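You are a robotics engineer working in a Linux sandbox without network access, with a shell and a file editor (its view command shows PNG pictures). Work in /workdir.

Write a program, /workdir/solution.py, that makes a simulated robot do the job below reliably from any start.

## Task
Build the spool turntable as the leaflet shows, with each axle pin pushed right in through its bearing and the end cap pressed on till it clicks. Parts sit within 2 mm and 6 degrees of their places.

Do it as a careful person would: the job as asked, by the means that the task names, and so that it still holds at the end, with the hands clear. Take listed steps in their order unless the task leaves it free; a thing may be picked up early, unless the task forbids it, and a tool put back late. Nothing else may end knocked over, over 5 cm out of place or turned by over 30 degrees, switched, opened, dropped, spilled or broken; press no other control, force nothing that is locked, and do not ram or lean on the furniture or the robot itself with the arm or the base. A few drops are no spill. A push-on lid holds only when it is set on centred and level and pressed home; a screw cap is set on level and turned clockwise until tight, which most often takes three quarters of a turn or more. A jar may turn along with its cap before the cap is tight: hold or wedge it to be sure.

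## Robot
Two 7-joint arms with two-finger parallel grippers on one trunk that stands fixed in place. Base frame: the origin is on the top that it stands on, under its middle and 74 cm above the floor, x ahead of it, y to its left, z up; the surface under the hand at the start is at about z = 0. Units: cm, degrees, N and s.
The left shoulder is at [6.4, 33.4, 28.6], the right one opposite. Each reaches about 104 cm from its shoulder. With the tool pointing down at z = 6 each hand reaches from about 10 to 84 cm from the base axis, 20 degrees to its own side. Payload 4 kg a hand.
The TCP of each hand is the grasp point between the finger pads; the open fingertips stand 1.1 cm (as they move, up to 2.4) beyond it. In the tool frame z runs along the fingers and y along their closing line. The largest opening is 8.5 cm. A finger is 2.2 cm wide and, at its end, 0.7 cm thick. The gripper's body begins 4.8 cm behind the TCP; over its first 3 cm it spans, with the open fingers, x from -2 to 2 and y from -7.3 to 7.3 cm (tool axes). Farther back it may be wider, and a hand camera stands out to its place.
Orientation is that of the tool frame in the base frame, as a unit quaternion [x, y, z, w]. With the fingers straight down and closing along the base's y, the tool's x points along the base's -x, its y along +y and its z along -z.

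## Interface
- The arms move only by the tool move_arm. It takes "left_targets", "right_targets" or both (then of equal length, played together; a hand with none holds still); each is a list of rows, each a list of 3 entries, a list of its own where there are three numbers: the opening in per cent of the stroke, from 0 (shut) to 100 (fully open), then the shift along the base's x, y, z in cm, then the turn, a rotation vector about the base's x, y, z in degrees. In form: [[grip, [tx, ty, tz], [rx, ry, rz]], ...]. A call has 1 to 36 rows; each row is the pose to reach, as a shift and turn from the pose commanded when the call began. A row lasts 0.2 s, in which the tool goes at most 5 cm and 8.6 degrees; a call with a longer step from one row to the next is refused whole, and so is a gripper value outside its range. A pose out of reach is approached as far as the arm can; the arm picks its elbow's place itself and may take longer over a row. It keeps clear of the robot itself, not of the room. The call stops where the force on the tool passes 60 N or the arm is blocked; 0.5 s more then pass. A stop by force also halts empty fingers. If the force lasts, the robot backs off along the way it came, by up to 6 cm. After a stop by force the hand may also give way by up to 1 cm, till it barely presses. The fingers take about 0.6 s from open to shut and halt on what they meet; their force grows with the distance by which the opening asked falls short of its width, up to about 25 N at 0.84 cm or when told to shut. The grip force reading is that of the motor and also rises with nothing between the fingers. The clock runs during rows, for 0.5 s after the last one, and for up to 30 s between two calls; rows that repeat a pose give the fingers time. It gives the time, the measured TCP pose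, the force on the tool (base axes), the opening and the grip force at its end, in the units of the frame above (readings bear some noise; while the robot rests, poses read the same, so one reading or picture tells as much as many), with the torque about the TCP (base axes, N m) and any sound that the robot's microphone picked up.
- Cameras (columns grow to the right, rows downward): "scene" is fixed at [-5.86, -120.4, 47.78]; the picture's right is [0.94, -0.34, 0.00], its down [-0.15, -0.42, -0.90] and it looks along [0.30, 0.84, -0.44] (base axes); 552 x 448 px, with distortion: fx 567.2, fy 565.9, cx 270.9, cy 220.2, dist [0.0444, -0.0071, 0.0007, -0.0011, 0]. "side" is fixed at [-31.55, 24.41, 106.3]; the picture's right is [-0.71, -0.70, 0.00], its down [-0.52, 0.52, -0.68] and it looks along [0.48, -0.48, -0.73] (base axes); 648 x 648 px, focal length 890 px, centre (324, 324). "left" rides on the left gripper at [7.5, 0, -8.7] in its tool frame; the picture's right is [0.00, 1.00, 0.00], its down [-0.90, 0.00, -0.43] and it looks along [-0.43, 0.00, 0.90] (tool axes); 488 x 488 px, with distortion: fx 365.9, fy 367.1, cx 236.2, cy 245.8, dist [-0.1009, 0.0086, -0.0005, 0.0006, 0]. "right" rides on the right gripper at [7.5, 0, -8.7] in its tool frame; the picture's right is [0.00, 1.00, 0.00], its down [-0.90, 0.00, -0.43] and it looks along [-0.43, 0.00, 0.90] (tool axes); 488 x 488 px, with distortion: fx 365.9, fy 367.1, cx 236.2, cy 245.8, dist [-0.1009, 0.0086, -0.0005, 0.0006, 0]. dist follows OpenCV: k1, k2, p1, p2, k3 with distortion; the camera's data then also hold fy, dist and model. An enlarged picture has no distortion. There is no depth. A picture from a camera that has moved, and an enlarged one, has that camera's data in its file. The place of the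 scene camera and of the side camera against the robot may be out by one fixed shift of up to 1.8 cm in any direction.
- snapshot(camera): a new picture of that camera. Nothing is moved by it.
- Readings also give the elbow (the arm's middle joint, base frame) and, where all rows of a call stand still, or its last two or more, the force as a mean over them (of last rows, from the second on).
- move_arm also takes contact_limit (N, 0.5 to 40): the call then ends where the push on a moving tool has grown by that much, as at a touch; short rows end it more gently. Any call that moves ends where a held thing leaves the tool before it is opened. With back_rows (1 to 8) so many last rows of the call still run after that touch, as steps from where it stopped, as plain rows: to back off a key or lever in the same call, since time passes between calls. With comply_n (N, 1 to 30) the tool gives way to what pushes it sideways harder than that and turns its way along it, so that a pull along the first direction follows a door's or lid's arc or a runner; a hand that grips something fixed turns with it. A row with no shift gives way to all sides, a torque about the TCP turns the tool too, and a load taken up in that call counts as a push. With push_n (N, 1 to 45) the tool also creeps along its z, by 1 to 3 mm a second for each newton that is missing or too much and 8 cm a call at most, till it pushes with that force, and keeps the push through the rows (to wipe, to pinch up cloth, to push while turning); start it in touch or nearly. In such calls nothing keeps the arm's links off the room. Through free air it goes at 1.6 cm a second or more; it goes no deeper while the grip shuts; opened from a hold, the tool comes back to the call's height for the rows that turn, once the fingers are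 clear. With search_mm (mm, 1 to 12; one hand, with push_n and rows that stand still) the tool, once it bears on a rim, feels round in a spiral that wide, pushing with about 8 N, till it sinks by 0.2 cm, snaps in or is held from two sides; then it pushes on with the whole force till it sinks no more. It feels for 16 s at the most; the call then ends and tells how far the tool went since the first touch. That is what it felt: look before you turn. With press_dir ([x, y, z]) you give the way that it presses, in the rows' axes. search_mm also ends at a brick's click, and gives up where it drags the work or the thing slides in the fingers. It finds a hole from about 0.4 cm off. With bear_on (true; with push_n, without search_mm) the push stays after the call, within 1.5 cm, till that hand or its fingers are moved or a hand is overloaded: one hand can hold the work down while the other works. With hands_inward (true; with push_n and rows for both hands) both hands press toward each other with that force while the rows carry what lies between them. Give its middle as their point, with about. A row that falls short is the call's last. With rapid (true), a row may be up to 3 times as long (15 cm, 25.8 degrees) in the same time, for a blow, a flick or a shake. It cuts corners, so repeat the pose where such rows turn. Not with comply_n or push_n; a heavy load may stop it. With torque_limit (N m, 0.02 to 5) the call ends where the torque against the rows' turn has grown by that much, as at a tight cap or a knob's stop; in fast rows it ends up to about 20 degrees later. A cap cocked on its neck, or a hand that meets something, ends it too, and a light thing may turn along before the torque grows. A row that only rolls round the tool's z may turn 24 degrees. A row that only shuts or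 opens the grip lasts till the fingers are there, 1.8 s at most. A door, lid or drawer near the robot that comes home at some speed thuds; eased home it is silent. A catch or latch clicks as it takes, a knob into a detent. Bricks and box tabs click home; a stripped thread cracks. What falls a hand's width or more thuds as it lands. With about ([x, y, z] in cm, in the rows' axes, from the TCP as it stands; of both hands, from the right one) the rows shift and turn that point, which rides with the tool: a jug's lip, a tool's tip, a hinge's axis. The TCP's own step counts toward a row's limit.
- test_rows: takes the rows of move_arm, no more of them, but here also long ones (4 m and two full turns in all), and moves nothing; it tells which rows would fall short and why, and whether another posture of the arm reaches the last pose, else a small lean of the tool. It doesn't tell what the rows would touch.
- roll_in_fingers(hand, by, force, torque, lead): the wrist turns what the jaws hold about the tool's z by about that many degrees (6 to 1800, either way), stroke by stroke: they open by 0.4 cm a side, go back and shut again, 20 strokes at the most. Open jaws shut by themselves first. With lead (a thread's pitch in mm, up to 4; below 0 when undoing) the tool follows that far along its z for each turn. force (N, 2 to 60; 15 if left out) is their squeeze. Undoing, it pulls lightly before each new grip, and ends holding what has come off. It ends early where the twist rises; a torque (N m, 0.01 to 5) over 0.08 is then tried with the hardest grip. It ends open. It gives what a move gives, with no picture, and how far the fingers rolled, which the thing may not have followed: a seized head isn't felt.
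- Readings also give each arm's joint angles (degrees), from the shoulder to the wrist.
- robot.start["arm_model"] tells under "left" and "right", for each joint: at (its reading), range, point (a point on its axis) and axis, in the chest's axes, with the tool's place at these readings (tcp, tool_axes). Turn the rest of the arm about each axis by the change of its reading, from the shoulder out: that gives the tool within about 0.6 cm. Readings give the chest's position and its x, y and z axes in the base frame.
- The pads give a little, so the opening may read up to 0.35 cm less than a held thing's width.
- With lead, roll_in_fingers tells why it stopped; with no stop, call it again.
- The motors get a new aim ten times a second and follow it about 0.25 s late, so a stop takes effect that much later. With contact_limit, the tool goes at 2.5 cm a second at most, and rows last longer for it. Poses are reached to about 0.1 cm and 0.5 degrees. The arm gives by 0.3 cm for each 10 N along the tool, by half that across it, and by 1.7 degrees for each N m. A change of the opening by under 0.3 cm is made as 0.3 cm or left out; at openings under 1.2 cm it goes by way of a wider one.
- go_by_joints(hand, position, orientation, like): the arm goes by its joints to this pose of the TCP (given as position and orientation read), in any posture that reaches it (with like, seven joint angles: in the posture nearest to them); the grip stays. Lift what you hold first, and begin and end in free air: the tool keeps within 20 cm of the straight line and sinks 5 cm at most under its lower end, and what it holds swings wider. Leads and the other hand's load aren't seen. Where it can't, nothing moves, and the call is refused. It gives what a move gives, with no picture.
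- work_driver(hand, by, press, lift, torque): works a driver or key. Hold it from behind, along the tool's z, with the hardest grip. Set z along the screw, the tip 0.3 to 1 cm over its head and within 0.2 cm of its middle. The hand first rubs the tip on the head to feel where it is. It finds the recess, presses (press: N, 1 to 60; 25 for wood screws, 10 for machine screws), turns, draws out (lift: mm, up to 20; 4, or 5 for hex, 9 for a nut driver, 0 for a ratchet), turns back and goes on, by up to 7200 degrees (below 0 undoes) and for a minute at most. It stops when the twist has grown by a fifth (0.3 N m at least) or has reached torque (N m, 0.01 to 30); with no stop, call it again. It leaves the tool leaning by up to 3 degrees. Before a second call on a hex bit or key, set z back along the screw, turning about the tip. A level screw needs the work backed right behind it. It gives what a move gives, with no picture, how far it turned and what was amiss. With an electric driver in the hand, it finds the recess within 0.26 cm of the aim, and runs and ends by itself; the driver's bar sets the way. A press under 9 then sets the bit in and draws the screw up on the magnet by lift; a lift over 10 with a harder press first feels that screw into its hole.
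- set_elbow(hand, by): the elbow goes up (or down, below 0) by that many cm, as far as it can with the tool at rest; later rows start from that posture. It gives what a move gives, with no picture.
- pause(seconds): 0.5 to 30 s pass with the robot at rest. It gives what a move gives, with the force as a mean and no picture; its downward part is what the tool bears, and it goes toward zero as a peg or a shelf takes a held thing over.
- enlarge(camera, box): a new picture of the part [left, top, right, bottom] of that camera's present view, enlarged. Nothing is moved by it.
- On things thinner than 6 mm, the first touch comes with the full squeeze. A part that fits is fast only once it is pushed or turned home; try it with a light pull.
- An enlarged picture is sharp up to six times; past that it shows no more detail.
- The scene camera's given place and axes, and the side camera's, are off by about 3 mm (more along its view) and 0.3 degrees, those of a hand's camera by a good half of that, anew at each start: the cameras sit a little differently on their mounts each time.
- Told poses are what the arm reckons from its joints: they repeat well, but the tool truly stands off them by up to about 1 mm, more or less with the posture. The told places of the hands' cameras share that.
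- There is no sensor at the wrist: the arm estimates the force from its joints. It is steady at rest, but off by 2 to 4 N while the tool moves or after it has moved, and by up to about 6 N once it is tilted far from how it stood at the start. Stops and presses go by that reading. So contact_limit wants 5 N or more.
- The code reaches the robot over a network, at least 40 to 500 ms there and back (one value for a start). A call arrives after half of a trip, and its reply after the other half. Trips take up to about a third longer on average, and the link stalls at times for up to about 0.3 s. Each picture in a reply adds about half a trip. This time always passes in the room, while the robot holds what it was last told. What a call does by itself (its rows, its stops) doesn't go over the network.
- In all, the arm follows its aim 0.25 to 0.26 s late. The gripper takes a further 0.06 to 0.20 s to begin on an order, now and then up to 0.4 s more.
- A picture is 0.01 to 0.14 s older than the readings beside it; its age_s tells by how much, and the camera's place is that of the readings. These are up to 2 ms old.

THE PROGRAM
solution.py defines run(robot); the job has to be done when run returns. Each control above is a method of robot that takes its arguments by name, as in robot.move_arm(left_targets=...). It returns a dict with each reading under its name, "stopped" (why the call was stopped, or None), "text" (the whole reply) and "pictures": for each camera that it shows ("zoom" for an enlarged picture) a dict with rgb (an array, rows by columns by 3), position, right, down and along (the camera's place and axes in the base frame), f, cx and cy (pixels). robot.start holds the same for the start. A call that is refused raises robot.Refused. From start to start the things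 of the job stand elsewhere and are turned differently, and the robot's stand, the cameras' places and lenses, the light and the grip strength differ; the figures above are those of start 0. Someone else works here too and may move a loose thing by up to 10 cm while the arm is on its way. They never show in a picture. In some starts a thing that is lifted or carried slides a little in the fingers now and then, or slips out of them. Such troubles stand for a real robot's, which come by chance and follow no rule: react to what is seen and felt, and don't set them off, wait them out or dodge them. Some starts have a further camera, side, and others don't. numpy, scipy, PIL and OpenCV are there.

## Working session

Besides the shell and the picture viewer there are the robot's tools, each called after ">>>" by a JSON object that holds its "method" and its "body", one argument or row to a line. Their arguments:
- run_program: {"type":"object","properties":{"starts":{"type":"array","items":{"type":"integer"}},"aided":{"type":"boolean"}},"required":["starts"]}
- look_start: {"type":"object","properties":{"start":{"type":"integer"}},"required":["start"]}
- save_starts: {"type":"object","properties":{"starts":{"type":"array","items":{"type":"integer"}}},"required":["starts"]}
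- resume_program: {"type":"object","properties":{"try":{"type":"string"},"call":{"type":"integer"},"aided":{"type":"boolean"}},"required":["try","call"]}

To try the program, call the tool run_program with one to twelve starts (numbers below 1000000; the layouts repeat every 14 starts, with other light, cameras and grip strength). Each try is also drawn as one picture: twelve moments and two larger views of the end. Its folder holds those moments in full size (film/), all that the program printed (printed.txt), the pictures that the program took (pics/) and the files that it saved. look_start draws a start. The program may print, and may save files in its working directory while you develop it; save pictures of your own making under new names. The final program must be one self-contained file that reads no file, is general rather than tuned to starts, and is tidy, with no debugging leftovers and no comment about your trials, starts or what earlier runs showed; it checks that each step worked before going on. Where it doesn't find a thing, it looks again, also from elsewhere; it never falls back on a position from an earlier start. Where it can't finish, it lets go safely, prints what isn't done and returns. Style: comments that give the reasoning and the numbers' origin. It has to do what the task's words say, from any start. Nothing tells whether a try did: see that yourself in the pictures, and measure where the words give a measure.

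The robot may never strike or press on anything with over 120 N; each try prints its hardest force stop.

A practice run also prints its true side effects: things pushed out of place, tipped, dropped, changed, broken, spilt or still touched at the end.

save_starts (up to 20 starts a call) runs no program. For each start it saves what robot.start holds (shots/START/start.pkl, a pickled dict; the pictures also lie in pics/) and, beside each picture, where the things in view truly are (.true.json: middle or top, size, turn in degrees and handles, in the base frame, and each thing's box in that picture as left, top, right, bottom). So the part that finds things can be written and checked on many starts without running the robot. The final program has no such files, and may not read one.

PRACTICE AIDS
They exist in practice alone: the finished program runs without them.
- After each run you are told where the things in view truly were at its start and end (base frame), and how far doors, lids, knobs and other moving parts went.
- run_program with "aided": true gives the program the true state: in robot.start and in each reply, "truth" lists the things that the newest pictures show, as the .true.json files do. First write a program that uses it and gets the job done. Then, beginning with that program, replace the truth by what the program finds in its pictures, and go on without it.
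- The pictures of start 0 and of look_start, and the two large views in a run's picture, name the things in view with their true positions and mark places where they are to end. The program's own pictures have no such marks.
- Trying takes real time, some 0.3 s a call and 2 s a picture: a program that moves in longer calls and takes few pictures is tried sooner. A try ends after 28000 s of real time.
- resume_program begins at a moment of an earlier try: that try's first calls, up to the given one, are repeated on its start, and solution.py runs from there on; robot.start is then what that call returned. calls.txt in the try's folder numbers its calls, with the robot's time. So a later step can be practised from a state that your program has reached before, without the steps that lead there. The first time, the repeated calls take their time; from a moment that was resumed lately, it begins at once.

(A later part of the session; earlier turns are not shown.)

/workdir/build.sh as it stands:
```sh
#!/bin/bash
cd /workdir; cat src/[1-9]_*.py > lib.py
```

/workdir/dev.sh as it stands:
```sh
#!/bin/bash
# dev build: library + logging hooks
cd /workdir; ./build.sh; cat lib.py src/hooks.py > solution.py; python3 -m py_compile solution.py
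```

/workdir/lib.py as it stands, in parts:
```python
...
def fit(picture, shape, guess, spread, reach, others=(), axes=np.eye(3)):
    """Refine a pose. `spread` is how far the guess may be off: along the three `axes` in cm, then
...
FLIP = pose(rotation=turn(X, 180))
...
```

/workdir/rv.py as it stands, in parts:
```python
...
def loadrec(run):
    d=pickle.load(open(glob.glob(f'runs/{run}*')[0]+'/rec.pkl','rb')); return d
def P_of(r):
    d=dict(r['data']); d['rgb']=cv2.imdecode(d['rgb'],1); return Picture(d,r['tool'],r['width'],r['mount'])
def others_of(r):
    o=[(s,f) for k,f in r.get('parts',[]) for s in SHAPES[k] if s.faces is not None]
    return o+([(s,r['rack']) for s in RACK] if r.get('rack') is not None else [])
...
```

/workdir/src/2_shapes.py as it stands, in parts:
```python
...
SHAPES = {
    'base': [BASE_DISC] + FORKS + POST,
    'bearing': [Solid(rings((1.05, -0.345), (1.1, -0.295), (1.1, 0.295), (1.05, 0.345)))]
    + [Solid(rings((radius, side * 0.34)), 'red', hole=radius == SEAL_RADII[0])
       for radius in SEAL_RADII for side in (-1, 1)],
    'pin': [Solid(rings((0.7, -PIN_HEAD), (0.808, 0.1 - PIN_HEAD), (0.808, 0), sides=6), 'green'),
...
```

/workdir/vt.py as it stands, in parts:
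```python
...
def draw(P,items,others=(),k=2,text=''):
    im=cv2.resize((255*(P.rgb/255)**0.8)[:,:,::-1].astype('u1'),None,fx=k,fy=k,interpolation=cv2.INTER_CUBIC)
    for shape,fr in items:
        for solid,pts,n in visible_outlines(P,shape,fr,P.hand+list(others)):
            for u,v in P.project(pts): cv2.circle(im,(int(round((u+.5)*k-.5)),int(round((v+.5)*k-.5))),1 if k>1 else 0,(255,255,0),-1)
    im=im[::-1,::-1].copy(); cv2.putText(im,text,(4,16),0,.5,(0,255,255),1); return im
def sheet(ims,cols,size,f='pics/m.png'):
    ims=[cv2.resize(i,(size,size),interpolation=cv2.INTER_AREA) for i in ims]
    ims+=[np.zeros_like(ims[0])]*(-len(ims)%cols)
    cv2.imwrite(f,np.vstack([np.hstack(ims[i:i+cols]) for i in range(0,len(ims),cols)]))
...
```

```bash
cd /workdir && cat src/8_job.py
```

```text
# ----------------------------------------------------------------------------------------------
# The job.
# ----------------------------------------------------------------------------------------------

EASY = 2.0           # a transfer that costs more is worth an extra step that makes it easier
EXTRA_STEP = 1.0


class Job(Scene):
    def __init__(self, robot):
        super().__init__(robot)
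        self.steps = leaflet_steps(self.base)

    def empty(self, seats):
        return [seat for seat in seats if all(part.seat is not seat for part in self.room.parts)]

    def next_seats(self):
        return next(filter(None, map(self.empty, self.steps)), [])

    # ---- Picking up

    def pick(self, plan):
        arm, part = plan.arm, plan.part
        width = held_width(part.kind, plan.grasp)

        def grasp():
            return part.pose @ inverse(plan.grasp)

        arm.grip = 100 * (width + SPARE) / OPEN
        if not self.travel(arm, backed_off(grasp()), grasp()):
            raise Setback(f'the {arm.name} hand has no way to the {part.kind}')
        self.locate(arm, part, 0.8)
        arm.go(backed_off(grasp(), 3.0))
        if arm.feel(grasp(), 0.5):
            arm.shunned.append(grasp())
            raise Setback(f'the fingers met something on their way to the {part.kind}')
        self.locate(arm, part, 0.3)
        if norm(place_of(grasp()) - place_of(arm.tool)) > 0.1:
            arm.go(grasp())
        arm.open_to(0)
        if abs(arm.width - width) > 0.3:
            arm.shunned.append(grasp())
            raise Setback(f'the fingers closed to {arm.width} cm on the {part.kind}')
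        arm.load, arm.grasp = part, inverse(arm.tool) @ part.pose
        arm.taken_from, arm.mishaps = part.pose, 0
        if part.kind == 'pin':
            # It may roll in the fingers once it is off the table. Let that happen before it is carried.
            arm.go(shifted(arm.tool, 0.6 * Z))
            arm.wait(3.0)
        if part is not self.base:
            arm.go(shifted(arm.tool, 2.0 * Z), 0.7)
            self.measure_load(arm)

    # ---- Putting in place

    def hover(self, arm, part, seat, grasp):
        """Bring the hand over a seat. Returns the way the part is to lie there, in the seat's frame."""
        for _, frame in islice(clear_placings(self.room, arm, part, seat, grasp), 5):
            tool = frame @ inverse(grasp)
            entry = shifted(tool, seat.way_out)
            if self.travel(arm, shifted(entry, max(TRAVEL_HEIGHT - entry[2, 3], 1.5) * Z), entry, tool):
                return inverse(seat.pose) @ frame
        return None

    def place(self, arm, seat):
        """Put the load in a seat. Returns False if, as it is held, it cannot be brought there."""
        part = arm.load
        # The platter hides the base, which is therefore measured before the platter is taken.
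        on_sight = seat.holder and part is not self.platter
        spin = self.hover(arm, part, seat, arm.grasp)
        if spin is not None and on_sight and not self.locate_base(arm):
            spin = self.hover(arm, part, seat, arm.grasp)
        if spin is None:
            return False
        held, planned = arm.grasp, seat.pose @ spin @ inverse(arm.grasp)

        def tool(out):
            """The hand's pose with the part that share of its way out from the seat."""
            # A part that has rolled in the fingers is not rolled back.
            rolled = 0 if is_lengthwise(held) else azimuth(held[1]) - azimuth(arm.grasp[1])
            result = seat.pose @ spin @ pose(rotation=turn(Z, rolled)) @ inverse(arm.grasp)
            if norm(rotation_vector(result[:3, :3] @ planned[:3, :3].T)) > 12:
                raise Setback(f'the {part.kind} has swivelled in the fingers')
            return shifted(result, out * seat.way_out)

        self.measure_load(arm)
        arm.go(shifted(tool(1), min(3.0, arm.tool[2, 3] - tool(1)[2, 3]) * Z))
        if arm.feel(tool(1), 0.5):
            raise Setback(f'the {part.kind} met something above its place')
        for _ in range(3):
            self.measure_load(arm)
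            if on_sight:
                self.locate(arm, self.base, 0.3)
            error = norm(place_of(tool(1)) - place_of(arm.tool))
            arm.settle(tool(1))
            if error < 0.3:
                break
        # The loose base gives way to a pin, so the pin goes 2 mm further. What it then lacks is pushed later.
        into_fork = part.kind == 'pin' and seat.holder
        short = arm.feel(tool(-0.1 if into_fork else 0))
        if short > (0.9 if into_fork else 0.35):
            arm.go(tool(1), 0.5)
            raise Setback(f'the {part.kind} stuck {short:.1f} cm short of its place')
        if seat.holder:
            part.set_seat(seat)
        else:
            part.pose = seat.pose
        self.let_go(arm)
        return True

    def put_down(self, arm):
        """Lay the load on the table, in whatever way the hand can."""
        part = arm.load
        places = list(islice(spare_places(self.room, self.arms, part, place_of(arm.tool)), 12))
        for place in places if arm.mishaps < 4 else []:
            seats = [Seat(part.kind, 'a spare place', frame, Z) for frame in resting_poses(part.kind, place)]
            if self.place(arm, self.handiest(arm, seats)):
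                return
        # Failing that, lower it as it is till it touches, and see afterwards how it lies.
        for place in places[:4]:
            if self.travel(arm, pose([*place, TRAVEL_HEIGHT], arm.tool[:3, :3])):
                break
        arm.feel(shifted(arm.tool, -arm.tool[2, 3] * Z))
        part.found = False
        self.let_go(arm)

    def handiest(self, arm, seats):
        return min(seats, key=lambda seat: next(clear_placings(self.room, arm, arm.load, seat, arm.grasp), [np.inf])[0])

    def move_base(self, plan):
        arm = plan.arm
        self.pick(plan)
        path = carrying(self.base.pose, plan.seat.pose, 0.8, 5.0) @ inverse(arm.grasp)
        try:
            arm.follow([shifted(arm.tool, BASE_LIFT / 2 * Z), path[0], *path, path[-1]])
        finally:
            # Whatever happened on the way, the base goes down where it is.
            lift = self.base.pose[2, 3]
            arm.command(straight(arm.tool, shifted(arm.tool, -lift * Z), 0.2))
            self.let_go(arm)
            for part in self.room.parts:
                part.checked = False
        self.locate(arm, self.base, 0.8)

    def let_go(self, arm):
        arm.load = None
        arm.open_to(arm.width + 0.6)
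        arm.follow(straight(arm.tool, backed_off(arm.tool, 1.5), 0.5)
                   + straight(backed_off(arm.tool, 1.5), backed_off(arm.tool), 1.5))

    # ---- Pressing

    def push_pin_home(self, pin):
        """Pinch the pin's head and the fork's inner wall together: the base is too light to push against."""
        seat = pin.seat
        span = PIN_HEAD + PIN_SHANK + misfit(pin, seat)[0]
        middle = apply(seat.pose, (PIN_SHANK - span / 2) * Z)
        tools = [pose(middle, tool_rotation(azimuth(seat.way_out) + side, pitch)) @ pose((0.5 - fingertip(span)) * Z)
                 for side in (-90, 90) for pitch in range(-30, 31, 10)]
        for arm, tool in islice(easiest(self.room, self.arms, tools, span + 0.8), 5):
            arm.grip = 100 * (span + 0.8) / OPEN
            if not self.travel(arm, backed_off(tool), tool):
                continue
            before = self.base.pose
            self.locate(arm, self.base, 0.8)
            if arm.feel(self.base.pose @ inverse(before) @ tool, 0.5):
                raise Setback('the fingers met something on their way to a pin')
            arm.open_to(PIN_HEAD + PIN_SHANK - 0.5)
            # With the pin home the jaws span its length.
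            width, pin.checked = arm.width, False
            pin.pressed = abs(width - PIN_HEAD - PIN_SHANK) < 0.1
            self.let_go(arm)
            if not pin.pressed:
                raise Setback(f'the fingers closed to {width} cm over a pin and its fork')
            return
        pin.pressed = misfit(pin, seat)[0] < 0.12
        if not pin.pressed:
            raise Setback('no hand can get at a pin to push it home')

    def press_cap(self):
        """Press with the shut fingers, tilted so that one edge of their tips bears on the cap's middle."""
        def tool(yaw, pitch):
            return pose(apply(self.cap.pose, CAP_HEIGHT / 2 * Z), tool_rotation(yaw, pitch)) @ pose(
                [-np.sign(pitch), 0, -fingertip(0)])

        tools = [shifted(tool(yaw, sign * pitch), 0.6 * Z)
                 for yaw in range(0, 360, 15) for pitch in range(8, 49, 8) for sign in (-1, 1)]
        for arm, above in islice(easiest(self.room, self.arms, tools, 0.0, [self.cap]), 5):
            yaw, pitch, _ = tool_angles(above)
            arm.grip = 40.0
            if not self.travel(arm, backed_off(above), above):
                continue
            self.locate(arm, self.base, 0.8)
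            arm.open_to(0)
            arm.go(shifted(tool(yaw, pitch), 0.6 * Z))
            arm.settle(shifted(tool(yaw, pitch), 0.6 * Z))
            arm.wait(0.5)
            free = arm.force[2]
            # The arm gives 0.3 mm for each newton, so a step adds under 7 N. No push fit takes over
            # 45 N: a cap that bears more in silence has already clicked as it was set on.
            for _ in range(16):
                reply = arm.command(straight(arm.tool, shifted(arm.tool, -0.2 * Z), 0.1))
                self.cap.pressed = 'snap' in reply['text'] or 'click' in reply['text'] or arm.force[2] - free > 47
                if self.cap.pressed or reply['stopped'] or arm.tool[2, 3] < tool(yaw, pitch)[2, 3] - 0.6:
                    break
            self.cap.checked = False
            arm.command(straight(arm.tool, shifted(arm.tool, 3 * Z), 0.5))
            arm.grip = 40.0
            arm.go(backed_off(above))
            if not self.cap.pressed:
                raise Setback('the cap did not click')
            return
        raise Setback('no hand can get at the cap to press it')

    def shove(self, part):
        """Push a part out of a cramped spot with the shut fingers. Returns False if there is no way."""
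        part.shoves += 1
        centre, points = place_of(part.pose), apply(part.pose, PART_POINTS[part.kind])
        # A pin that stands on its head is pushed high up, so that it lies down.
        lifts = [2.4] if part.kind == 'pin' and part.pose[2, 2] > 0.9 else [0.2, 0.55]
        clearance = self.room.clearance([part])
        ends = sorted((centre + 4 * heading(angle) for angle in range(0, 360, 20)),
                      key=lambda end: -clearance[cell_of(end)] - level_distance(end, place_of(self.base.pose)) / 2)
        for end in ends:
            push = end - centre
            swept = np.vstack([points + share * push + 0.2 * Z for share in (0.25, 0.5, 0.75, 1)])
            if self.room.is_free(swept, np.zeros(len(swept)), [part]):
                behind = centre + unit(push) * (((points - centre) @ unit(push)).min() - 1.4)
                tools = [pose([*behind[:2], points[:, 2].min() + lift], tool_rotation(yaw, pitch)) @ pose(-fingertip(0) * Z)
                         for yaw in range(0, 360, 30) for pitch in (-20, 0, 20) for lift in lifts]
                for arm, tool in islice(easiest(self.room, self.arms, tools, 0.0), 8):
                    path = straight(tool, shifted(tool, push), 1.0)
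                    arm.grip = 0.0
                    if self.room.is_clear(path, 0.0, 0.05, [part]) and self.travel(arm, backed_off(tool), tool, path[-1]):
                        part.found = False
                        if not arm.feel(tool, 0.5):
                            arm.feel(path[-1], 0.5)
                        arm.go(backed_off(arm.tool))
                        return True
        return False

    # ---- Deciding

    def loose(self, kind):
        return [part for part in self.room.parts if part.kind == kind and not part.seat]

    def direct_plan(self, parts, seats):
        """The easiest transfer in the best matching of these parts and seats."""
        plans = {(part, seat): plan_transfer(self.room, self.arms, part, seat)
                 for part in parts for seat in seats}
        matching = min(([plans[pair] for pair in zip(order, seats)] for order in permutations(parts, len(seats))),
                       key=lambda chosen: sum(plan.cost if plan else 20 for plan in chosen))
        return cheapest(matching)

    def base_plan(self, seats):
        """A move of the base after which these seats are easier to get at, or None."""
        start, kind = self.base.pose, seats[0].kind
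        model = Part(kind, seats[0].pose)
        holds = [inverse(tool) @ model.pose for _, _, tool in grasps(model) if lean_of(tool) < 1][:2]

        def hardships(frame):
            """For each seat, its cost for a part taken straight from above, with the base at that pose."""
            self.base.pose = frame
            costs = [min([5.0] + [next(clear_placings(self.room, arm, model, seat, hold), [5.0])[0]
                                  for arm in self.arms for hold in holds]) for seat in seats]
            self.base.pose = start
            return costs

        now = hardships(start)
        if min(now) < EASY:
            return None
        vacant = self.room.clearance([part for part in self.room.parts if part.seat] + [self.base]) > FORK_OUTSIDE + PIN_HEAD
        shifts = [0 * Z] + [distance * heading(angle) for distance in (4, 8) for angle in range(0, 360, 45)
                            if vacant[cell_of(place_of(start) + distance * heading(angle))]]
        moves = [(norm(shift) / 4 + abs(angle) / 120, pose(place_of(start) + shift, turn(Z, angle) @ start[:3, :3]))
                 for shift in shifts for angle in (0, 25, -25, 45, -45, 70, -70, 95, -95, 120, -120, 150, -150)]
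        best, least = None, sum(now) - EXTRA_STEP
        for effort, frame in sorted(moves, key=lambda move: move[0]):
            cost = effort + sum(hardships(frame)) if effort < least else np.inf
            plan = cost < least and plan_base_move(self.room, self.arms, self.base, frame)
            if plan and cost + plan.cost / 2 < least:
                best, least = plan, cost + plan.cost / 2
        return best

    def stagings(self, part):
        """Transfers to places on the table, in each way that the part can lie there."""
        for place in islice(spare_places(self.room, self.arms, part, place_of(self.base.pose)), 5):
            frames = resting_poses(part.kind, place)
            for frame in frames[:12:3] if part.kind == 'pin' else frames:
                plan = plan_transfer(self.room, self.arms, part, Seat(part.kind, 'a spare place', frame, Z))
                if plan:
                    yield plan

    def staging_plan(self, parts, seats, least):
        """A transfer to a spare place from which a part goes to a seat for less than that in all, or None."""
        best = None
        for first in chain(*map(self.stagings, parts)):
            if first.cost + EXTRA_STEP < least:
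                start, first.part.pose = first.part.pose, first.seat.pose
                second = cheapest(plan_transfer(self.room, self.arms, first.part, seat) for seat in seats)
                first.part.pose = start
                if second and first.cost + EXTRA_STEP + second.cost < least:
                    best, least = first, first.cost + EXTRA_STEP + second.cost
            if least < EXTRA_STEP + EASY:
                break
        return best

    def choose(self, seats):
        parts = self.loose(seats[0].kind)
        direct = self.direct_plan(parts, seats)
        if direct and direct.cost < EASY:
            return direct
        post_is_free = self.empty(self.steps[2])
        return ((post_is_free and self.base_plan(seats))
                or self.staging_plan(parts, seats, direct.cost if direct else np.inf) or direct)

    def clearing_plan(self, part, seats):
        """For a part that has fallen onto the base, and would be in the way there."""
        direct = cheapest(plan_transfer(self.room, self.arms, part, seat) for seat in seats
                          if seat.kind == part.kind and part is not self.platter)
        if direct and direct.cost < EXTRA_STEP + EASY:
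            return direct
        return cheapest(islice(self.stagings(part), 12)) or direct

    def carry_out(self, plan, parts, aim):
        if not plan:
            if not any(part is not self.platter and part.shoves < 3 and self.shove(part) for part in parts):
                raise Failure(f'no hand can {aim}')
        elif plan.part is self.base:
            self.move_base(plan)
        else:
            self.transfer(plan)

    def transfer(self, plan):
        if plan.part is self.platter and plan.seat.holder:
            # The base is measured from the posture in which the platter will be set on.
            plan.arm.grip = 100.0
            self.hover(plan.arm, plan.part, plan.seat, plan.grasp)
            self.locate_base(plan.arm)
        self.pick(plan)
        if not self.place(plan.arm, plan.seat):
            self.put_down(plan.arm)

    def advance(self):
        """Do the next thing that the leaflet asks. Returns False when nothing is left."""
        if not self.overview:
            self.survey()
        for part in self.room.parts:
            if not part.found:
                self.search(part, [seat for seat in self.next_seats() if seat.kind == part.kind and self.base.found])
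        seats = self.next_seats()
        for arm in self.arms:
            if arm.load:
                # A platter is laid down after any mishap, since the base has to be measured anew.
                fitting = seats and seats[0].kind == arm.load.kind and arm.load is not self.platter and arm.mishaps < 3
                if not (fitting and self.place(arm, self.handiest(arm, seats))):
                    self.put_down(arm)
                return True
        for part in self.room.parts:
            if not part.seat and part is not self.base and level_distance(
                    place_of(part.pose), place_of(self.base.pose)) < BASE_RADIUS + RADII[part.kind] - 0.3:
                self.carry_out(self.clearing_plan(part, seats), [part], f'take the {part.kind} off the base')
                return True
        for part in self.room.parts:
            if part.seat and not part.checked and not (self.platter.seat and part.kind in ('bearing', 'pin')):
                self.inspect(part)
            if part.seat and part.kind == 'pin' and (not part.pressed or misfit(part, part.seat)[0] > 0.2):
                self.push_pin_home(part)
                return True
        if seats:
            self.carry_out(self.choose(seats), self.loose(seats[0].kind), f'fit {seats[0].name}')
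        elif not self.cap.pressed:
            self.press_cap()
        else:
            return False
        return True

    def recover(self):
        """Get the hands out of whatever they were doing, and note what they have lost."""
        for arm in self.arms:
            arm.wait(0.5)
            arm.mishaps += 1
            if arm.has_dropped():
                part, arm.load = arm.load, None
                part.found = False
                if level_distance(place_of(part.pose), place_of(arm.taken_from)) < 1:
                    part.pose = arm.taken_from
                if part is self.platter:
                    for other in self.room.parts:
                        other.checked = False
            if arm.tool[2, 3] < TRAVEL_HEIGHT - 1:
                if not arm.load and arm.grip == 0:
                    arm.open_to(arm.width + SPARE)
                arm.command(straight(arm.tool, shifted(arm.tool, 3 * Z) if arm.load else backed_off(arm.tool, 3), 0.7))

    def work(self):
        """A job without mishaps takes about 20 steps."""
        for _ in range(70):
            try:
                if not self.advance():
                    return
            except Setback as setback:
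                print(f'Trying again: {setback}.')
                self.recover()
        raise Failure('too much went wrong')

    def stand_down(self):
        """Lay down whatever is still held, and take the hands away."""
        for arm in self.arms:
            for arm.mishaps in (0, 4):
                with suppress(Setback):
                    if arm.load:
                        self.put_down(arm)
        for arm in self.arms:
            with suppress(Setback):
                self.park(arm)

    def undone(self):
        return [f'fit {seat.name}' for seats in self.steps for seat in self.empty(seats)] + [
            f'push home {part.seat.name}' for part in [*self.pins, self.cap] if part.seat and not part.pressed]


def run(robot):
    job = Job(robot)
    try:
        job.work()
        print('The turntable is built.')
    except (Failure, Setback) as reason:
        print(f'Giving up, as {reason}. Still to do: {", ".join(job.undone())}.')
    job.stand_down()
```

```bash
cd /workdir && ls runs t | head -80; cat rv.py; cat lg; cat py; nproc
```

```text
runs:
002_start0
003_start0
004_start8
005_start8
006_start8
007_start4
008_start8
009_start8
010_start8
011_start0
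011_start11
011_start12
011_start3
011_start5
011_start6
011_start9
012_start6
013_start10
014_start10
015_start10
016_start12
016_start5
016_start6
017_start0
017_start1
017_start10
017_start11
017_start13
017_start2
017_start3
017_start4
017_start6
017_start7
017_start8
017_start9
018_start4
019_start4
020_start4
021_start4
022_start2
023_start1
023_start8

t:
fake.py
harness.py
t1.py
t10.py
t11.py
t12.py
t13.py
t14.py
t15.py
t16.py
t17.py
t18.py
t2.py
t20.py
t21.py
t3.py
t4.py
t5.py
t6.py
t7.py
t8.py
t9.py
# dev: view recorded pictures of a run: rv.py RUN "[ids]" cols size
import sys
from vt import *
def loadrec(run):
    d=pickle.load(open(glob.glob(f'runs/{run}*')[0]+'/rec.pkl','rb')); return d
def P_of(r):
    d=dict(r['data']); d['rgb']=cv2.imdecode(d['rgb'],1); return Picture(d,r['tool'],r['width'],r['mount'])
def others_of(r):
    o=[(s,f) for k,f in r.get('parts',[]) for s in SHAPES[k] if s.faces is not None]
    return o+([(s,r['rack']) for s in RACK] if r.get('rack') is not None else [])
if __name__=='__main__':
    R=loadrec(sys.argv[1])['rec']; ims=[]
    for i in eval(sys.argv[2]):
        r=R[i]; P=P_of(r)
        ims.append(draw(P,[(SHAPES[r['kind']],r['result'])] if r['kind'] and len(sys.argv)<6 else [],others_of(r),1,f"{i} {r['who']} {r.get('support',0):.2f}"))
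    sheet(ims,int(sys.argv[3]),int(sys.argv[4]))
#!/bin/bash
# lg RUN [from] [to]: condensed log
f=$(ls -d /workdir/runs/$1* | head -1)/log.txt
awk -v a=${2:-0} -v b=${3:-99999} '$1>=a && $1<=b' $f | sed -E 's/^ *([0-9]+) +([0-9]+)\.[0-9] +/\1 \2 /; s/  +/ /g; s/ [0-9.]+s$//; s/\[ /[/g; s/ \]/]/g; s/-0\. /0 /g; s/([^0-9])0\.([0-9])/\1.\2/g' 
#!/bin/bash
cd /workdir; ./build.sh; PYTHONPATH=$PYTHONPATH:/workdir exec python3 "$@"
2
```

```bash
cd /workdir && cat > t/t22.py <<'EOF'
# cap flip margin on recorded pictures
import sys
from vt import *
from rv import loadrec, P_of, others_of
ims=[]
for run in ('023_start1','021_start4'):
    R=loadrec(run)['rec']
    for i,r in enumerate(R):
        if r['kind']!='cap' or r['who'] not in ('measure_load','locate','identify'): continue
        P=P_of(r)
        out=[]
        for g in (r['result'], r['result']@FLIP):
            f=fit(P,SHAPES['cap'],g,r['spread'],r['reach'],others_of(r),r['axes'])
            out.append((round(f.support,2),round(f.length,1),round(f.score,2)))
        print(run,i,r['who'],'zaxis',r['result'][:3,2].round(2),out)
        if len(ims)<8: ims.append(draw(P,[(SHAPES['cap'],r['result'])],others_of(r),1,f"{i} {r['who']}"))
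        if i>200: break
sheet(ims,4,350)
EOF
./py t/t22.py 2>&1 | head -30
```

```text
023_start1 15 identify zaxis [ 0.01 -0.    1.  ] [(np.float64(1.0), np.float64(7.7), np.float64(4.61)), (np.float64(0.75), np.float64(10.3), np.float64(3.65))]
023_start1 130 locate zaxis [ 0.01 -0.    1.  ] [(np.float64(1.0), np.float64(7.8), np.float64(4.68)), (np.float64(0.76), np.float64(10.3), np.float64(3.69))]
023_start1 131 locate zaxis [ 0.01 -0.    1.  ] [(np.float64(0.9), np.float64(7.9), np.float64(3.96)), (np.float64(0.71), np.float64(10.3), np.float64(3.15))]
023_start1 132 measure_load zaxis [ 0.02 -0.03  1.  ] [(np.float64(0.81), np.float64(6.2), np.float64(2.53)), (np.float64(0.58), np.float64(8.7), np.float64(1.56))]
023_start1 133 measure_load zaxis [ 0.   -0.01  1.  ] [(np.float64(0.86), np.float64(6.2), np.float64(2.82)), (np.float64(0.63), np.float64(8.6), np.float64(2.0))]
023_start1 135 measure_load zaxis [0.01 0.   1.  ] [(np.float64(0.85), np.float64(6.2), np.float64(2.82)), (np.float64(0.62), np.float64(8.7), np.float64(1.9))]
021_start4 15 identify zaxis [0. 0. 1.] [(np.float64(0.94), np.float64(6.5), np.float64(3.51)), (np.float64(0.71), np.float64(8.9), np.float64(2.77))]
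021_start4 130 locate zaxis [0. 0. 1.] [(np.float64(1.0), np.float64(7.7), np.float64(4.64)), (np.float64(0.78), np.float64(9.9), np.float64(3.78))]
021_start4 131 locate zaxis [ 0.01 -0.    1.  ] [(np.float64(0.98), np.float64(7.7), np.float64(4.42)), (np.float64(0.63), np.float64(9.7), np.float64(2.21))]
021_start4 132 measure_load zaxis [ 0.01 -0.    1.  ] [(np.float64(0.92), np.float64(5.9), np.float64(3.05)), (np.float64(0.67), np.float64(7.8), np.float64(2.14))]
021_start4 133 measure_load zaxis [ 0. -0.  1.] [(np.float64(1.0), np.float64(4.9), np.float64(2.97)), (np.float64(0.56), np.float64(7.1), np.float64(1.1))]
021_start4 135 measure_load zaxis [-0. -0.  1.] [(np.float64(0.99), np.float64(5.1), np.float64(2.96)), (np.float64(0.62), np.float64(7.2), np.float64(1.58))]
```

View /workdir/pics/m.png

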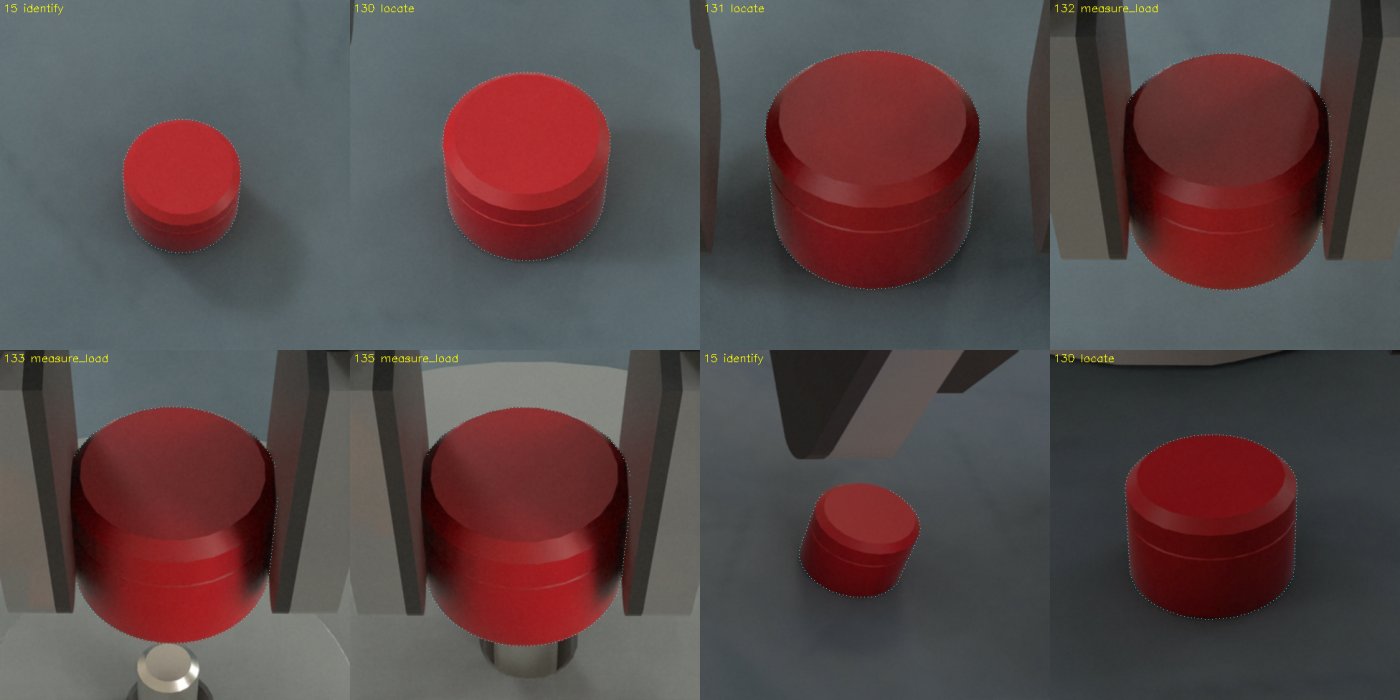

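```bash
cd /workdir && ./dev.sh
```

```text
(no output)
```

>>> {"method": "run_program", "body": {
  "starts": [8,0,6,5],
  "aided": true
}}

```text
start 8: the program ran to its end; ended at 589 s after 488 calls; force stops 0; side effects: none; picture: runs/024_start8/film.png
truly, at the start (base frame, cm): turntable base middle [25.0, -21.3, 3.0], turned 7.0 degrees; ball bearing middle [28.9, 0.2, 1.5], turned 0.0 degrees; axle pin middle [20.7, -10.4, 0.7], turned -164.0 degrees; ball bearing middle [28.9, -3.8, 1.5], turned 0.0 degrees; axle pin middle [6.0, -11.1, 0.7], turned 165.0 degrees; ball bearing middle [28.9, -7.8, 1.5], turned 0.0 degrees; axle pin middle [17.1, -3.8, 0.7], turned 166.0 degrees; ball bearing middle [29.0, 3.6, 1.6], turned -90.0 degrees; platter middle [26.8, -42.8, 1.1], turned 174.0 degrees; end cap middle [16.3, -45.7, 0.8], turned 170.0 degrees; leaflet middle [49.4, -17.5, 13.3], turned -96.0 degrees
truly, at the end (base frame, cm): turntable base middle [21.5, -23.9, 3.0], turned 7.0 degrees; ball bearing middle [22.1, -28.9, 1.6], turned -173.0 degrees; axle pin middle [37.5, 2.8, 0.7], turned 90.0 degrees; ball bearing middle [16.9, -21.8, 1.6], turned -113.0 degrees; axle pin middle [28.5, -19.1, 0.7], turned 39.0 degrees; ball bearing middle [25.5, -20.9, 1.6], turned 127.0 degrees; axle pin middle [16.2, -21.5, 1.6], turned 49.0 degrees; ball bearing middle [29.0, 3.6, 1.6], turned -90.0 degrees; platter middle [26.8, -42.8, 1.1], turned 174.0 degrees; end cap middle [16.3, -45.7, 0.8], turned 170.0 degrees; leaflet middle [49.4, -17.5, 13.3], turned -96.0 degrees
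Trying again: the base is not where it was.
Trying again: the pin is not in its place.
Trying again: the pin in the fingers is unclear.
Trying again: the pin in the fingers is unclear.
Trying again: the pin in the fingers is unclear.
Trying again: the pin in the fingers is unclear.
Trying again: the pin is not where it was.
Trying again: the base is not where it was.
Trying again: the pin is not in its place.
ution.py", line 1900, in run
    job.work()
    ~~~~~~~~^^
  File "solution.py", line 1878, in work
    self.recover()
    ~~~~~~~~~~~~^^
  File "solution.py", line 1979, in recover
    def recover(self): STATE['bad'] = STATE.get('bad', 0) + 1; _recover(self)
                                                               ~~~~~~~~^^^^^^
  File "solution.py", line 1965, in outer
    try: r = inner(self, *a, **k)
             ~~~~~^^^^^^^^^^^^^^^
  File "solution.py", line 1855, in recover
    arm.wait(0.5)
    ~~~~~~~~^^^^^
  File "solution.py", line 711, in wait
    self.read(self.robot.pause(seconds=seconds))
              ~~~~~~~~~~~~~~~~^^^^^^^^^^^^^^^^^
  File "solution.py", line 1919, in call
    if STATE['n'] > 1100 or STATE.get('bad', 0) > 8: raise RuntimeError('dev guard')
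                                                     ^^^^^^^^^^^^^^^^^^^^^^^^^^^^^^^
RuntimeError: dev guard

calls 489 t 587.9 pics 145 cpu 37

start 0: the program ran to its end; ended at 761 s after 579 calls; force stops 0; side effects: none; picture: runs/024_start0/film.png
truly, at the start (base frame, cm): turntable base middle [24.8, -51.1, 3.0], turned -139.0 degrees; ball bearing middle [28.9, -24.8, 1.5], turned 0.0 degrees; axle pin middle [18.9, -33.8, 0.7], turned -141.0 degrees; ball bearing middle [28.9, -28.8, 1.5], turned 0.0 degrees; axle pin middle [19.1, -29.1, 0.7], turned -175.0 degrees; ball bearing middle [28.9, -32.8, 1.5], turned 0.0 degrees; axle pin middle [18.8, -18.4, 0.7], turned -166.0 degrees; ball bearing middle [29.0, -21.4, 1.6], turned -90.0 degrees; platter middle [37.1, -73.6, 1.1], turned 112.0 degrees; end cap middle [10.5, -63.4, 0.8], turned -25.0 degrees; leaflet middle [48.1, -38.3, 13.3], turned -88.0 degrees; leaflet middle [48.9, 17.0, 13.3], turned -90.0 degrees; clamp nut middle [25.3, 15.6, 7.0], turned -90.0 degrees; clogged hot end middle [20.9, -0.1, 1.5], turned -90.0 degrees; fan shroud middle [22.8, 17.0, 5.0], turned -90.0 degrees
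truly, at the end (base frame, cm): turntable base middle [24.4, -54.9, 3.0], turned 126.0 degrees; ball bearing middle [28.4, -51.9, 1.6], turned -55.0 degrees; axle pin middle [25.0, -60.7, 1.6], turned 172.0 degrees; ball bearing middle [24.9, -59.8, 1.6], turned -174.0 degrees; axle pin middle [29.1, -51.4, 1.6], turned 141.0 degrees; ball bearing middle [19.8, -52.9, 1.6], turned 66.0 degrees; axle pin middle [19.0, -52.5, 1.6], turned 51.0 degrees; ball bearing middle [24.4, -54.9, 3.2], turned -135.0 degrees; platter middle [24.3, -54.8, 3.8], turned -115.0 degrees; end cap middle [24.4, -54.9, 5.8], turned 95.0 degrees; scrap tray middle [23.0, 37.0, 1.3], turned -87.0 degrees
Trying again: the pin is not where it was.
The turntable is built.
calls 579 t 760.5 pics 149 cpu 37

start 6: the program ran to its end; ended at 546 s after 428 calls; force stops 0; side effects: none; picture: runs/024_start6/film.png
truly, at the start (base frame, cm): turntable base middle [22.7, -26.1, 3.0], turned 170.0 degrees; ball bearing middle [23.9, 0.2, 1.5], turned 0.0 degrees; axle pin middle [11.5, -22.9, 0.7], turned -154.0 degrees; ball bearing middle [23.9, -3.8, 1.5], turned 0.0 degrees; axle pin middle [14.9, -2.2, 0.7], turned -157.0 degrees; ball bearing middle [23.9, -7.8, 1.5], turned 0.0 degrees; axle pin middle [6.1, 6.1, 0.7], turned -158.0 degrees; ball bearing middle [24.0, 3.6, 1.6], turned -90.0 degrees; platter middle [23.3, -46.2, 1.1], turned 106.0 degrees; end cap middle [-0.9, -23.7, 0.8], turned 13.0 degrees; leaflet middle [44.7, -24.3, 13.3], turned -86.0 degrees
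truly, at the end (base frame, cm): turntable base middle [22.4, -26.3, 3.0], turned 124.0 degrees; ball bearing middle [22.8, -31.2, 1.6], turned 10.0 degrees; axle pin middle [22.8, -32.1, 1.6], turned 150.0 degrees; ball bearing middle [17.9, -24.1, 1.6], turned -116.0 degrees; axle pin middle [27.2, -23.0, 1.6], turned -98.0 degrees; ball bearing middle [26.5, -23.5, 1.6], turned 128.0 degrees; axle pin middle [6.1, 6.1, 0.7], turned -158.0 degrees; ball bearing middle [24.0, 3.6, 1.6], turned -90.0 degrees; platter middle [23.3, -46.2, 1.1], turned 106.0 degrees; end cap middle [-0.9, -23.7, 0.8], turned 13.0 degrees; clogged hot end middle [15.9, 24.9, 1.5], turned -90.0 degrees; leaflet middle [43.9, 42.0, 13.3], turned -90.0 degrees
Trying again: the pin is not where it was.
Trying again: the pin is not where it was.
Trying again: the right hand has no way to the pin.
Trying again: the pin is not where it was.
Trying again: the pin is not where it was.
Trying again: the pin is not where it was.
Trying again: the pin is not where it was.
Trying again: the pin is not where it was.
Trying again: the pin is not where it was.
ution.py", line 1900, in run
    job.work()
    ~~~~~~~~^^
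  File "solution.py", line 1878, in work
    self.recover()
    ~~~~~~~~~~~~^^
  File "solution.py", line 1979, in recover
    def recover(self): STATE['bad'] = STATE.get('bad', 0) + 1; _recover(self)
                                                               ~~~~~~~~^^^^^^
  File "solution.py", line 1965, in outer
    try: r = inner(self, *a, **k)
             ~~~~~^^^^^^^^^^^^^^^
  File "solution.py", line 1855, in recover
    arm.wait(0.5)
    ~~~~~~~~^^^^^
  File "solution.py", line 711, in wait
    self.read(self.robot.pause(seconds=seconds))
              ~~~~~~~~~~~~~~~~^^^^^^^^^^^^^^^^^
  File "solution.py", line 1919, in call
    if STATE['n'] > 1100 or STATE.get('bad', 0) > 8: raise RuntimeError('dev guard')
                                                     ^^^^^^^^^^^^^^^^^^^^^^^^^^^^^^^
RuntimeError: dev guard

calls 429 t 545.9 pics 124 cpu 58

start 5: the program ran to its end; ended at 841 s after 690 calls; force stops 0; side effects: none; picture: runs/024_start5/film.png
truly, at the start (base frame, cm): turntable base middle [11.3, -57.2, 3.0], turned 140.0 degrees; ball bearing middle [28.9, -34.8, 1.5], turned 0.0 degrees; axle pin middle [20.6, -45.2, 0.7], turned 155.0 degrees; ball bearing middle [28.9, -38.8, 1.5], turned 0.0 degrees; axle pin middle [25.1, -51.8, 0.7], turned 179.0 degrees; ball bearing middle [28.9, -42.8, 1.5], turned 0.0 degrees; axle pin middle [15.4, -37.4, 0.7], turned -157.0 degrees; ball bearing middle [29.0, -31.4, 1.6], turned -90.0 degrees; platter middle [29.2, -64.9, 1.1], turned 82.0 degrees; end cap middle [13.4, -74.0, 0.8], turned -156.0 degrees; leaflet middle [50.5, -60.2, 13.3], turned -87.0 degrees; leaflet middle [48.9, 7.0, 13.3], turned -90.0 degrees; clamp nut middle [25.3, 5.6, 7.0], turned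 -90.0 degrees; fan shroud middle [22.8, 7.0, 5.0], turned -90.0 degrees; clogged hot end middle [20.9, -10.1, 1.5], turned -90.0 degrees; scrap tray middle [23.0, 27.0, 1.3], turned -87.0 degrees
truly, at the end (base frame, cm): turntable base middle [5.1, -55.4, 3.0], turned -71.0 degrees; ball bearing middle [6.1, -50.6, 1.6], turned 169.0 degrees; axle pin middle [14.0, -56.9, 0.7], turned -88.0 degrees; ball bearing middle [8.8, -58.7, 1.6], turned -131.0 degrees; axle pin middle [6.3, -49.7, 1.6], turned -26.0 degrees; ball bearing middle [0.3, -57.0, 1.6], turned 109.0 degrees; axle pin middle [15.4, -37.4, 0.7], turned -157.0 degrees; ball bearing middle [29.0, -31.4, 1.6], turned -90.0 degrees; platter middle [29.2, -64.9, 1.1], turned 82.0 degrees; end cap middle [13.4, -74.0, 0.8], turned -156.0 degrees; leaflet middle [50.5, -60.2, 13.3], turned -87.0 degrees
Trying again: the base is not where it was.
Trying again: the pin is not in its place.
Trying again: the base is not where it was.
Trying again: the pin is not in its place.
Trying again: the base is not where it was.
Trying again: the pin is not in its place.
Trying again: the base is not where it was.
Trying again: the pin is not in its place.
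Trying again: the right arm stopped: stopped in row 2 (right hand): the held thing left the tool; the commanded pose is now the measured one.
ution.py", line 1900, in run
    job.work()
    ~~~~~~~~^^
  File "solution.py", line 1878, in work
    self.recover()
    ~~~~~~~~~~~~^^
  File "solution.py", line 1979, in recover
    def recover(self): STATE['bad'] = STATE.get('bad', 0) + 1; _recover(self)
                                                               ~~~~~~~~^^^^^^
  File "solution.py", line 1965, in outer
    try: r = inner(self, *a, **k)
             ~~~~~^^^^^^^^^^^^^^^
  File "solution.py", line 1855, in recover
    arm.wait(0.5)
    ~~~~~~~~^^^^^
  File "solution.py", line 711, in wait
    self.read(self.robot.pause(seconds=seconds))
              ~~~~~~~~~~~~~~~~^^^^^^^^^^^^^^^^^
  File "solution.py", line 1919, in call
    if STATE['n'] > 1100 or STATE.get('bad', 0) > 8: raise RuntimeError('dev guard')
                                                     ^^^^^^^^^^^^^^^^^^^^^^^^^^^^^^^
RuntimeError: dev guard

calls 691 t 841.0 pics 210 cpu 56
```

```bash
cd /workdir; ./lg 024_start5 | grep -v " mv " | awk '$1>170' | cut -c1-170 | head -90
```

```text
174 220 see#45 measure_load r pin s=.74 L=9 d=[.06 .04 .06] a=1.9 z=3.42 err [.09 -.03 .23] T [25.0, -51.8, 3.2] y-155 t90
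174 220 PLACE a spare place
178 225 see#46 measure_load r pin s=.73 L=9 d=[.03 .03 -.01] a=.2 z=8.02 err [.03 .03 .22] T [18.6, -70.0, 7.8] y-175 t88
182 229 see#47 measure_load r pin s=.74 L=9 d=[-.02 -.02 -0.] a=.3 z=1.77 err [.08 -.03 .17] T [18.5, -70.0, 1.6] y173 t88
187 236 PICK pin right -> axle pin 3 cost .5 at [18.45 -70. .7] [0 0. 0.]
192 245 see#48 locate r pin s=.81 L=10 d=[-.07 .03 .06] a=.1 z=.76 err [-.02 .03 .06] T [18.6, -70.0, .7] y180 t90
196 250 see#49 locate r pin s=.84 L=9 d=[0. 0. .04] a=.0 z=.79 err [-.02 .03 .09] T [18.6, -70.0, .7] y180 t90
203 259 see#50 measure_load r pin s=.90 L=7 d=[-.04 .03 .09] a=1.2 z=3.50 err [-.06 -.01 .19] T [18.6, -69.9, 3.3] y100 t90
203 259 PLACE axle pin 3
207 265 see#51 locate r base s=.78 L=26 d=[-.05 -.01 -.04] a=.1 z=.01 err [0 0. .01] T [11.3, -57.1, 3.0] y140 t0
208 265 see#52 measure_load r pin s=.91 L=7 d=[0. .03 -0.] a=.3 z=8.32 err [.02 -.04 .12] T [14.0, -64.7, 8.2] y112 t91
212 270 see#53 measure_load r pin s=.91 L=7 d=[-.01 -.01 .03] a=.3 z=1.61 err [.03 -.09 .2] T [14.0, -64.6, 1.4] y113 t91
213 270 see#54 locate r base s=.82 L=11 d=[-.01 -.02 .02] a=.3 z=.03 err [-.01 -.01 .03] T [11.3, -57.1, 3.0] y140 t0
216 276 INSPECT pin
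218 277 see#55 locate r base s=.75 L=30 d=[-.21 .54 -0.] a=.5 z=.01 err [-.11 .04 .01] T [11.2, -56.6, 3.0] y139 t0
219 277 see#56 inspect r pin s=.89 L=7 d=[.03 .06 .06] a=1.0 z=1.67 err [-.02 -.02 .07] T [13.2, -62.4, 1.6] y123 t92
219 277 -> misfit axle pin 3 [.46 .08 .78]
219 277 PUSH_PIN_HOME 
223 283 see#57 locate r base s=.87 L=66 d=[.05 -.04 0.] a=.5 z=.01 err [-.07 -.01 .01] T [11.2, -56.6, 3.0] y139 t0
227 291 INSPECT pin
229 293 see#58 locate r base s=.87 L=66 d=[.09 -.18 -0.] a=.1 z=.01 err [-.08 .02 .01] T [11.3, -56.8, 3.0] y140 t0
230 293 see#59 inspect r pin s=.79 L=7 d=[.03 -.08 .01] a=2.1 z=1.63 err [0. .02 .03] T [13.2, -62.3, 1.6] y112 t92
230 293 -> misfit axle pin 3 [.08 .01 1.21]
230 293 MOVE_BASE 
230 293 PICK base right -> a handier place cost .1 at [11.22 -56.78 .01] [45. 8. -0.]
235 305 see#60 locate r base s=.82 L=72 d=[.02 .05 .02] a=.2 z=.03 err [-.05 .07 .03] T [11.3, -56.8, 3.0] y140 t0
239 309 see#61 locate r base s=.87 L=65 d=[.05 -.02 0.] a=.1 z=.03 err [0. .05 .03] T [11.3, -56.8, 3.0] y140 t0
247 324 see#62 locate r base s=.87 L=71 d=[.01 .02 -.01] a=.1 z=.02 err [-.02 .01 .02] T [11.3, -60.9, 3.0] y-70 t0
247 324 INSPECT bearing
251 328 see#63 locate r base s=.91 L=65 d=[.03 0 .04] a=.1 z=.06 err [.02 .01 .06] T [11.3, -60.9, 3.0] y-70 t0
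252 328 see#64 inspect r bearing s=.92 L=7 d=[.09 .01 .1] a=3.0 z=1.76 err [.01 0. .16] T [6.7, -62.6, 1.6] y-70 t90
252 328 -> misfit bearing 1 in its fork [.1 .09 .46]
252 328 INSPECT bearing
256 332 see#65 locate r base s=.84 L=50 d=[-.02 .02 -.02] a=.2 z=.05 err [-.02 .03 .05] T [11.3, -60.9, 3.0] y-70 t0
257 332 see#66 inspect r bearing s=.84 L=6 d=[.01 -.04 -.15] a=3.5 z=1.51 err [-.08 -.03 -.09] T [15.2, -64.1, 1.6] y-130 t90
257 332 -> misfit bearing 2 in its fork [-.15 .04 1.2]
257 332 INSPECT bearing
261 336 see#67 locate r base s=.88 L=45 d=[.03 -.02 -0.] a=.2 z=.04 err [.01 .01 .04] T [11.3, -60.9, 3.0] y-70 t0
262 336 see#68 inspect r bearing s=.86 L=8 d=[0 -.1 -.07] a=2.3 z=1.59 err [-.02 -.06 -.01] T [12.2, -56.0, 1.6] y170 t90
262 336 -> misfit bearing 3 in its fork [-.07 .1 3.37]
262 336 INSPECT pin
263 336 see#69 locate r base s=.92 L=45 d=[0. 0. .01] a=.1 z=.05 err [.01 .01 .05] T [11.3, -60.9, 3.0] y-70 t0
264 336 see#70 inspect r pin s=.95 L=6 d=[.03 .09 .01] a=1.0 z=1.68 err [-.05 -.03 .08] T [12.4, -55.1, 1.6] y-69 t92
264 336 -> misfit axle pin 3 [.09 .02 .48]
264 336 PICK pin right -> a spare place cost 1.9 at [20.26 -45.1 .68] [156. 15. 0.]
268 343 see#71 locate r pin s=.77 L=11 d=[.03 -.07 .08] a=.4 z=.76 err [-.13 -.05 .06] T [20.6, -45.2, .7] y155 t90
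272 347 see#72 locate r pin s=.77 L=10 d=[.07 .03 .02] a=.1 z=.78 err [-.06 -.02 .08] T [20.6, -45.2, .7] y155 t90
278 355 see#73 measure_load r pin s=.74 L=9 d=[.06 -.05 .06] a=1.6 z=3.43 err [.04 -.09 .14] T [20.6, -45.2, 3.3] y-18 t90
278 355 PLACE a spare place
282 360 see#74 measure_load r pin s=.69 L=9 d=[.04 -.01 .03] a=1.7 z=7.97 err [.04 .01 .27] T [18.6, -70.0, 7.7] y167 t87
286 365 see#75 measure_load r pin s=.72 L=9 d=[-.02 -.02 .01] a=.6 z=1.63 err [.04 -.03 .22] T [18.6, -70.0, 1.4] y160 t88
290 371 PICK pin right -> axle pin 2 cost .1 at [18.45 -70. .7] [180. 0. 0.]
294 375 see#76 locate r pin s=.76 L=11 d=[-.14 .09 .06] a=.5 z=.76 err [.01 -.01 .06] T [18.5, -69.9, .7] y180 t90
298 380 see#77 locate r pin s=.79 L=11 d=[.01 -.01 .03] a=.0 z=.79 err [.02 -.02 .09] T [18.5, -69.9, .7] y180 t90
304 389 see#78 measure_load r pin s=.78 L=9 d=[.08 .02 .07] a=2.8 z=3.42 err [.08 -.03 .23] T [18.5, -69.9, 3.2] y92 t90
304 389 PLACE axle pin 2
309 400 see#79 locate r base s=.94 L=30 d=[.01 .03 -.01] a=.1 z=.04 err [.03 .04 .04] T [11.3, -60.9, 3.0] y-70 t0
310 400 see#80 measure_load r pin s=.78 L=9 d=[-.02 .03 0.] a=.3 z=8.06 err [-.04 .1 .16] T [17.6, -66.2, 7.9] y-40 t87
314 404 see#81 measure_load r pin s=.71 L=9 d=[.05 -.01 .02] a=.1 z=1.63 err [.01 .11 .23] T [17.6, -66.2, 1.4] y-30 t87
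315 404 see#82 locate r base s=.93 L=26 d=[.04 -.05 .02] a=.1 z=.06 err [.08 -.01 .06] T [11.3, -60.9, 3.0] y-70 t0
318 410 INSPECT pin
320 411 see#83 locate r base s=.10 L=51 d=[-.11 .09 .02] a=.2 z=.08 err [1.47 -1.23 .08] T [9.8, -59.6, 3.0] y-71 t0
320 411 !! inspect the base is not where it was
320 411 RECOVER 
323 416 SEARCH base
328 422 wide#84 r
328 422 IDENTIFY base [9.75 -59.5]
329 422 see#85 identify r base s=.84 L=78 d=[.01 .07 -.01] a=.4 z=-.01 err [-.03 .16 -.01] T [9.8, -59.6, 3.0] y-71 t0
329 422 INSPECT bearing
333 426 see#86 locate r base s=.85 L=73 d=[.06 -.09 .02] a=.0 z=.01 err [.03 .07 .01] T [9.8, -59.6, 3.0] y-71 t0
334 426 see#87 inspect r bearing s=.86 L=8 d=[.02 .01 .03] a=2.7 z=1.65 err [.04 0. .05] T [5.1, -61.2, 1.6] y109 t90
334 426 -> misfit bearing 1 in its fork [.03 .02 2.33]
334 426 INSPECT bearing
338 431 see#88 locate r base s=.88 L=74 d=[-.04 -.01 .02] a=.0 z=.03 err [-.01 .06 .03] T [9.8, -59.6, 3.0] y-71 t0
339 431 see#89 inspect r bearing s=.69 L=8 d=[.01 0. .01] a=3.1 z=1.62 err [.01 .03 .02] T [13.6, -62.8, 1.6] y-131 t90
339 431 -> misfit bearing 2 in its fork [.01 .01 2.25]
339 431 INSPECT bearing
343 435 see#90 locate r base s=.91 L=75 d=[.06 0. 0.] a=.1 z=.03 err [.05 .07 .03] T [9.8, -59.6, 3.0] y-71 t0
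344 435 see#91 inspect r bearing s=.94 L=7 d=[-.05 -.04 .05] a=4.8 z=1.68 err [-.01 .05 .08] T [10.7, -54.7, 1.6] y169 t90
344 435 -> misfit bearing 3 in its fork [.05 .07 1.87]
344 435 INSPECT pin
345 435 see#92 locate r base s=.91 L=77 d=[0. -.01 0.] a=.0 z=.04 err [.05 .07 .04] T [9.8, -59.6, 3.0] y-71 t0
346 435 see#93 inspect r pin s=.95 L=4 d=[-.01 .11 -.01] a=6.8 z=1.63 err [-.02 .04 .03] T [10.9, -53.8, 1.6] y-25 t92
346 435 -> misfit axle pin 3 [.1 .03 1.29]
346 435 INSPECT pin
350 440 see#94 locate r base s=.91 L=71 d=[-.06 0 .02] a=.1 z=.06 err [-.01 .07 .06] T [9.8, -59.6, 3.0] y-71 t0
351 440 see#95 inspect r pin s=.27 L=7 d=[.3 .02 .08] a=2.7 z=1.72 err [-1.43 1.36 1.02] T [15.9, -64.6, .7] y-43 t90
355 445 see#96 locate r base s=.75 L=55 d=[-.07 .01 -.01] a=.2 z=.05 err [-.08 .08 .05] T [9.8, -59.6, 3.0] y-71 t0
356 445 see#97 inspect r pin s=.01 L=5 d=[-.72 .6 0.] a=.2 z=1.65 err [-2.52 1.95 .95] T [15.9, -64.6, .7] y-43 t90
361 454 see#98 locate r base s=.88 L=58 d=[.1 -.01 -0.] a=.3 z=.04 err [.01 .05 .04] T [9.8, -59.6, 3.0] y-71 t0
```

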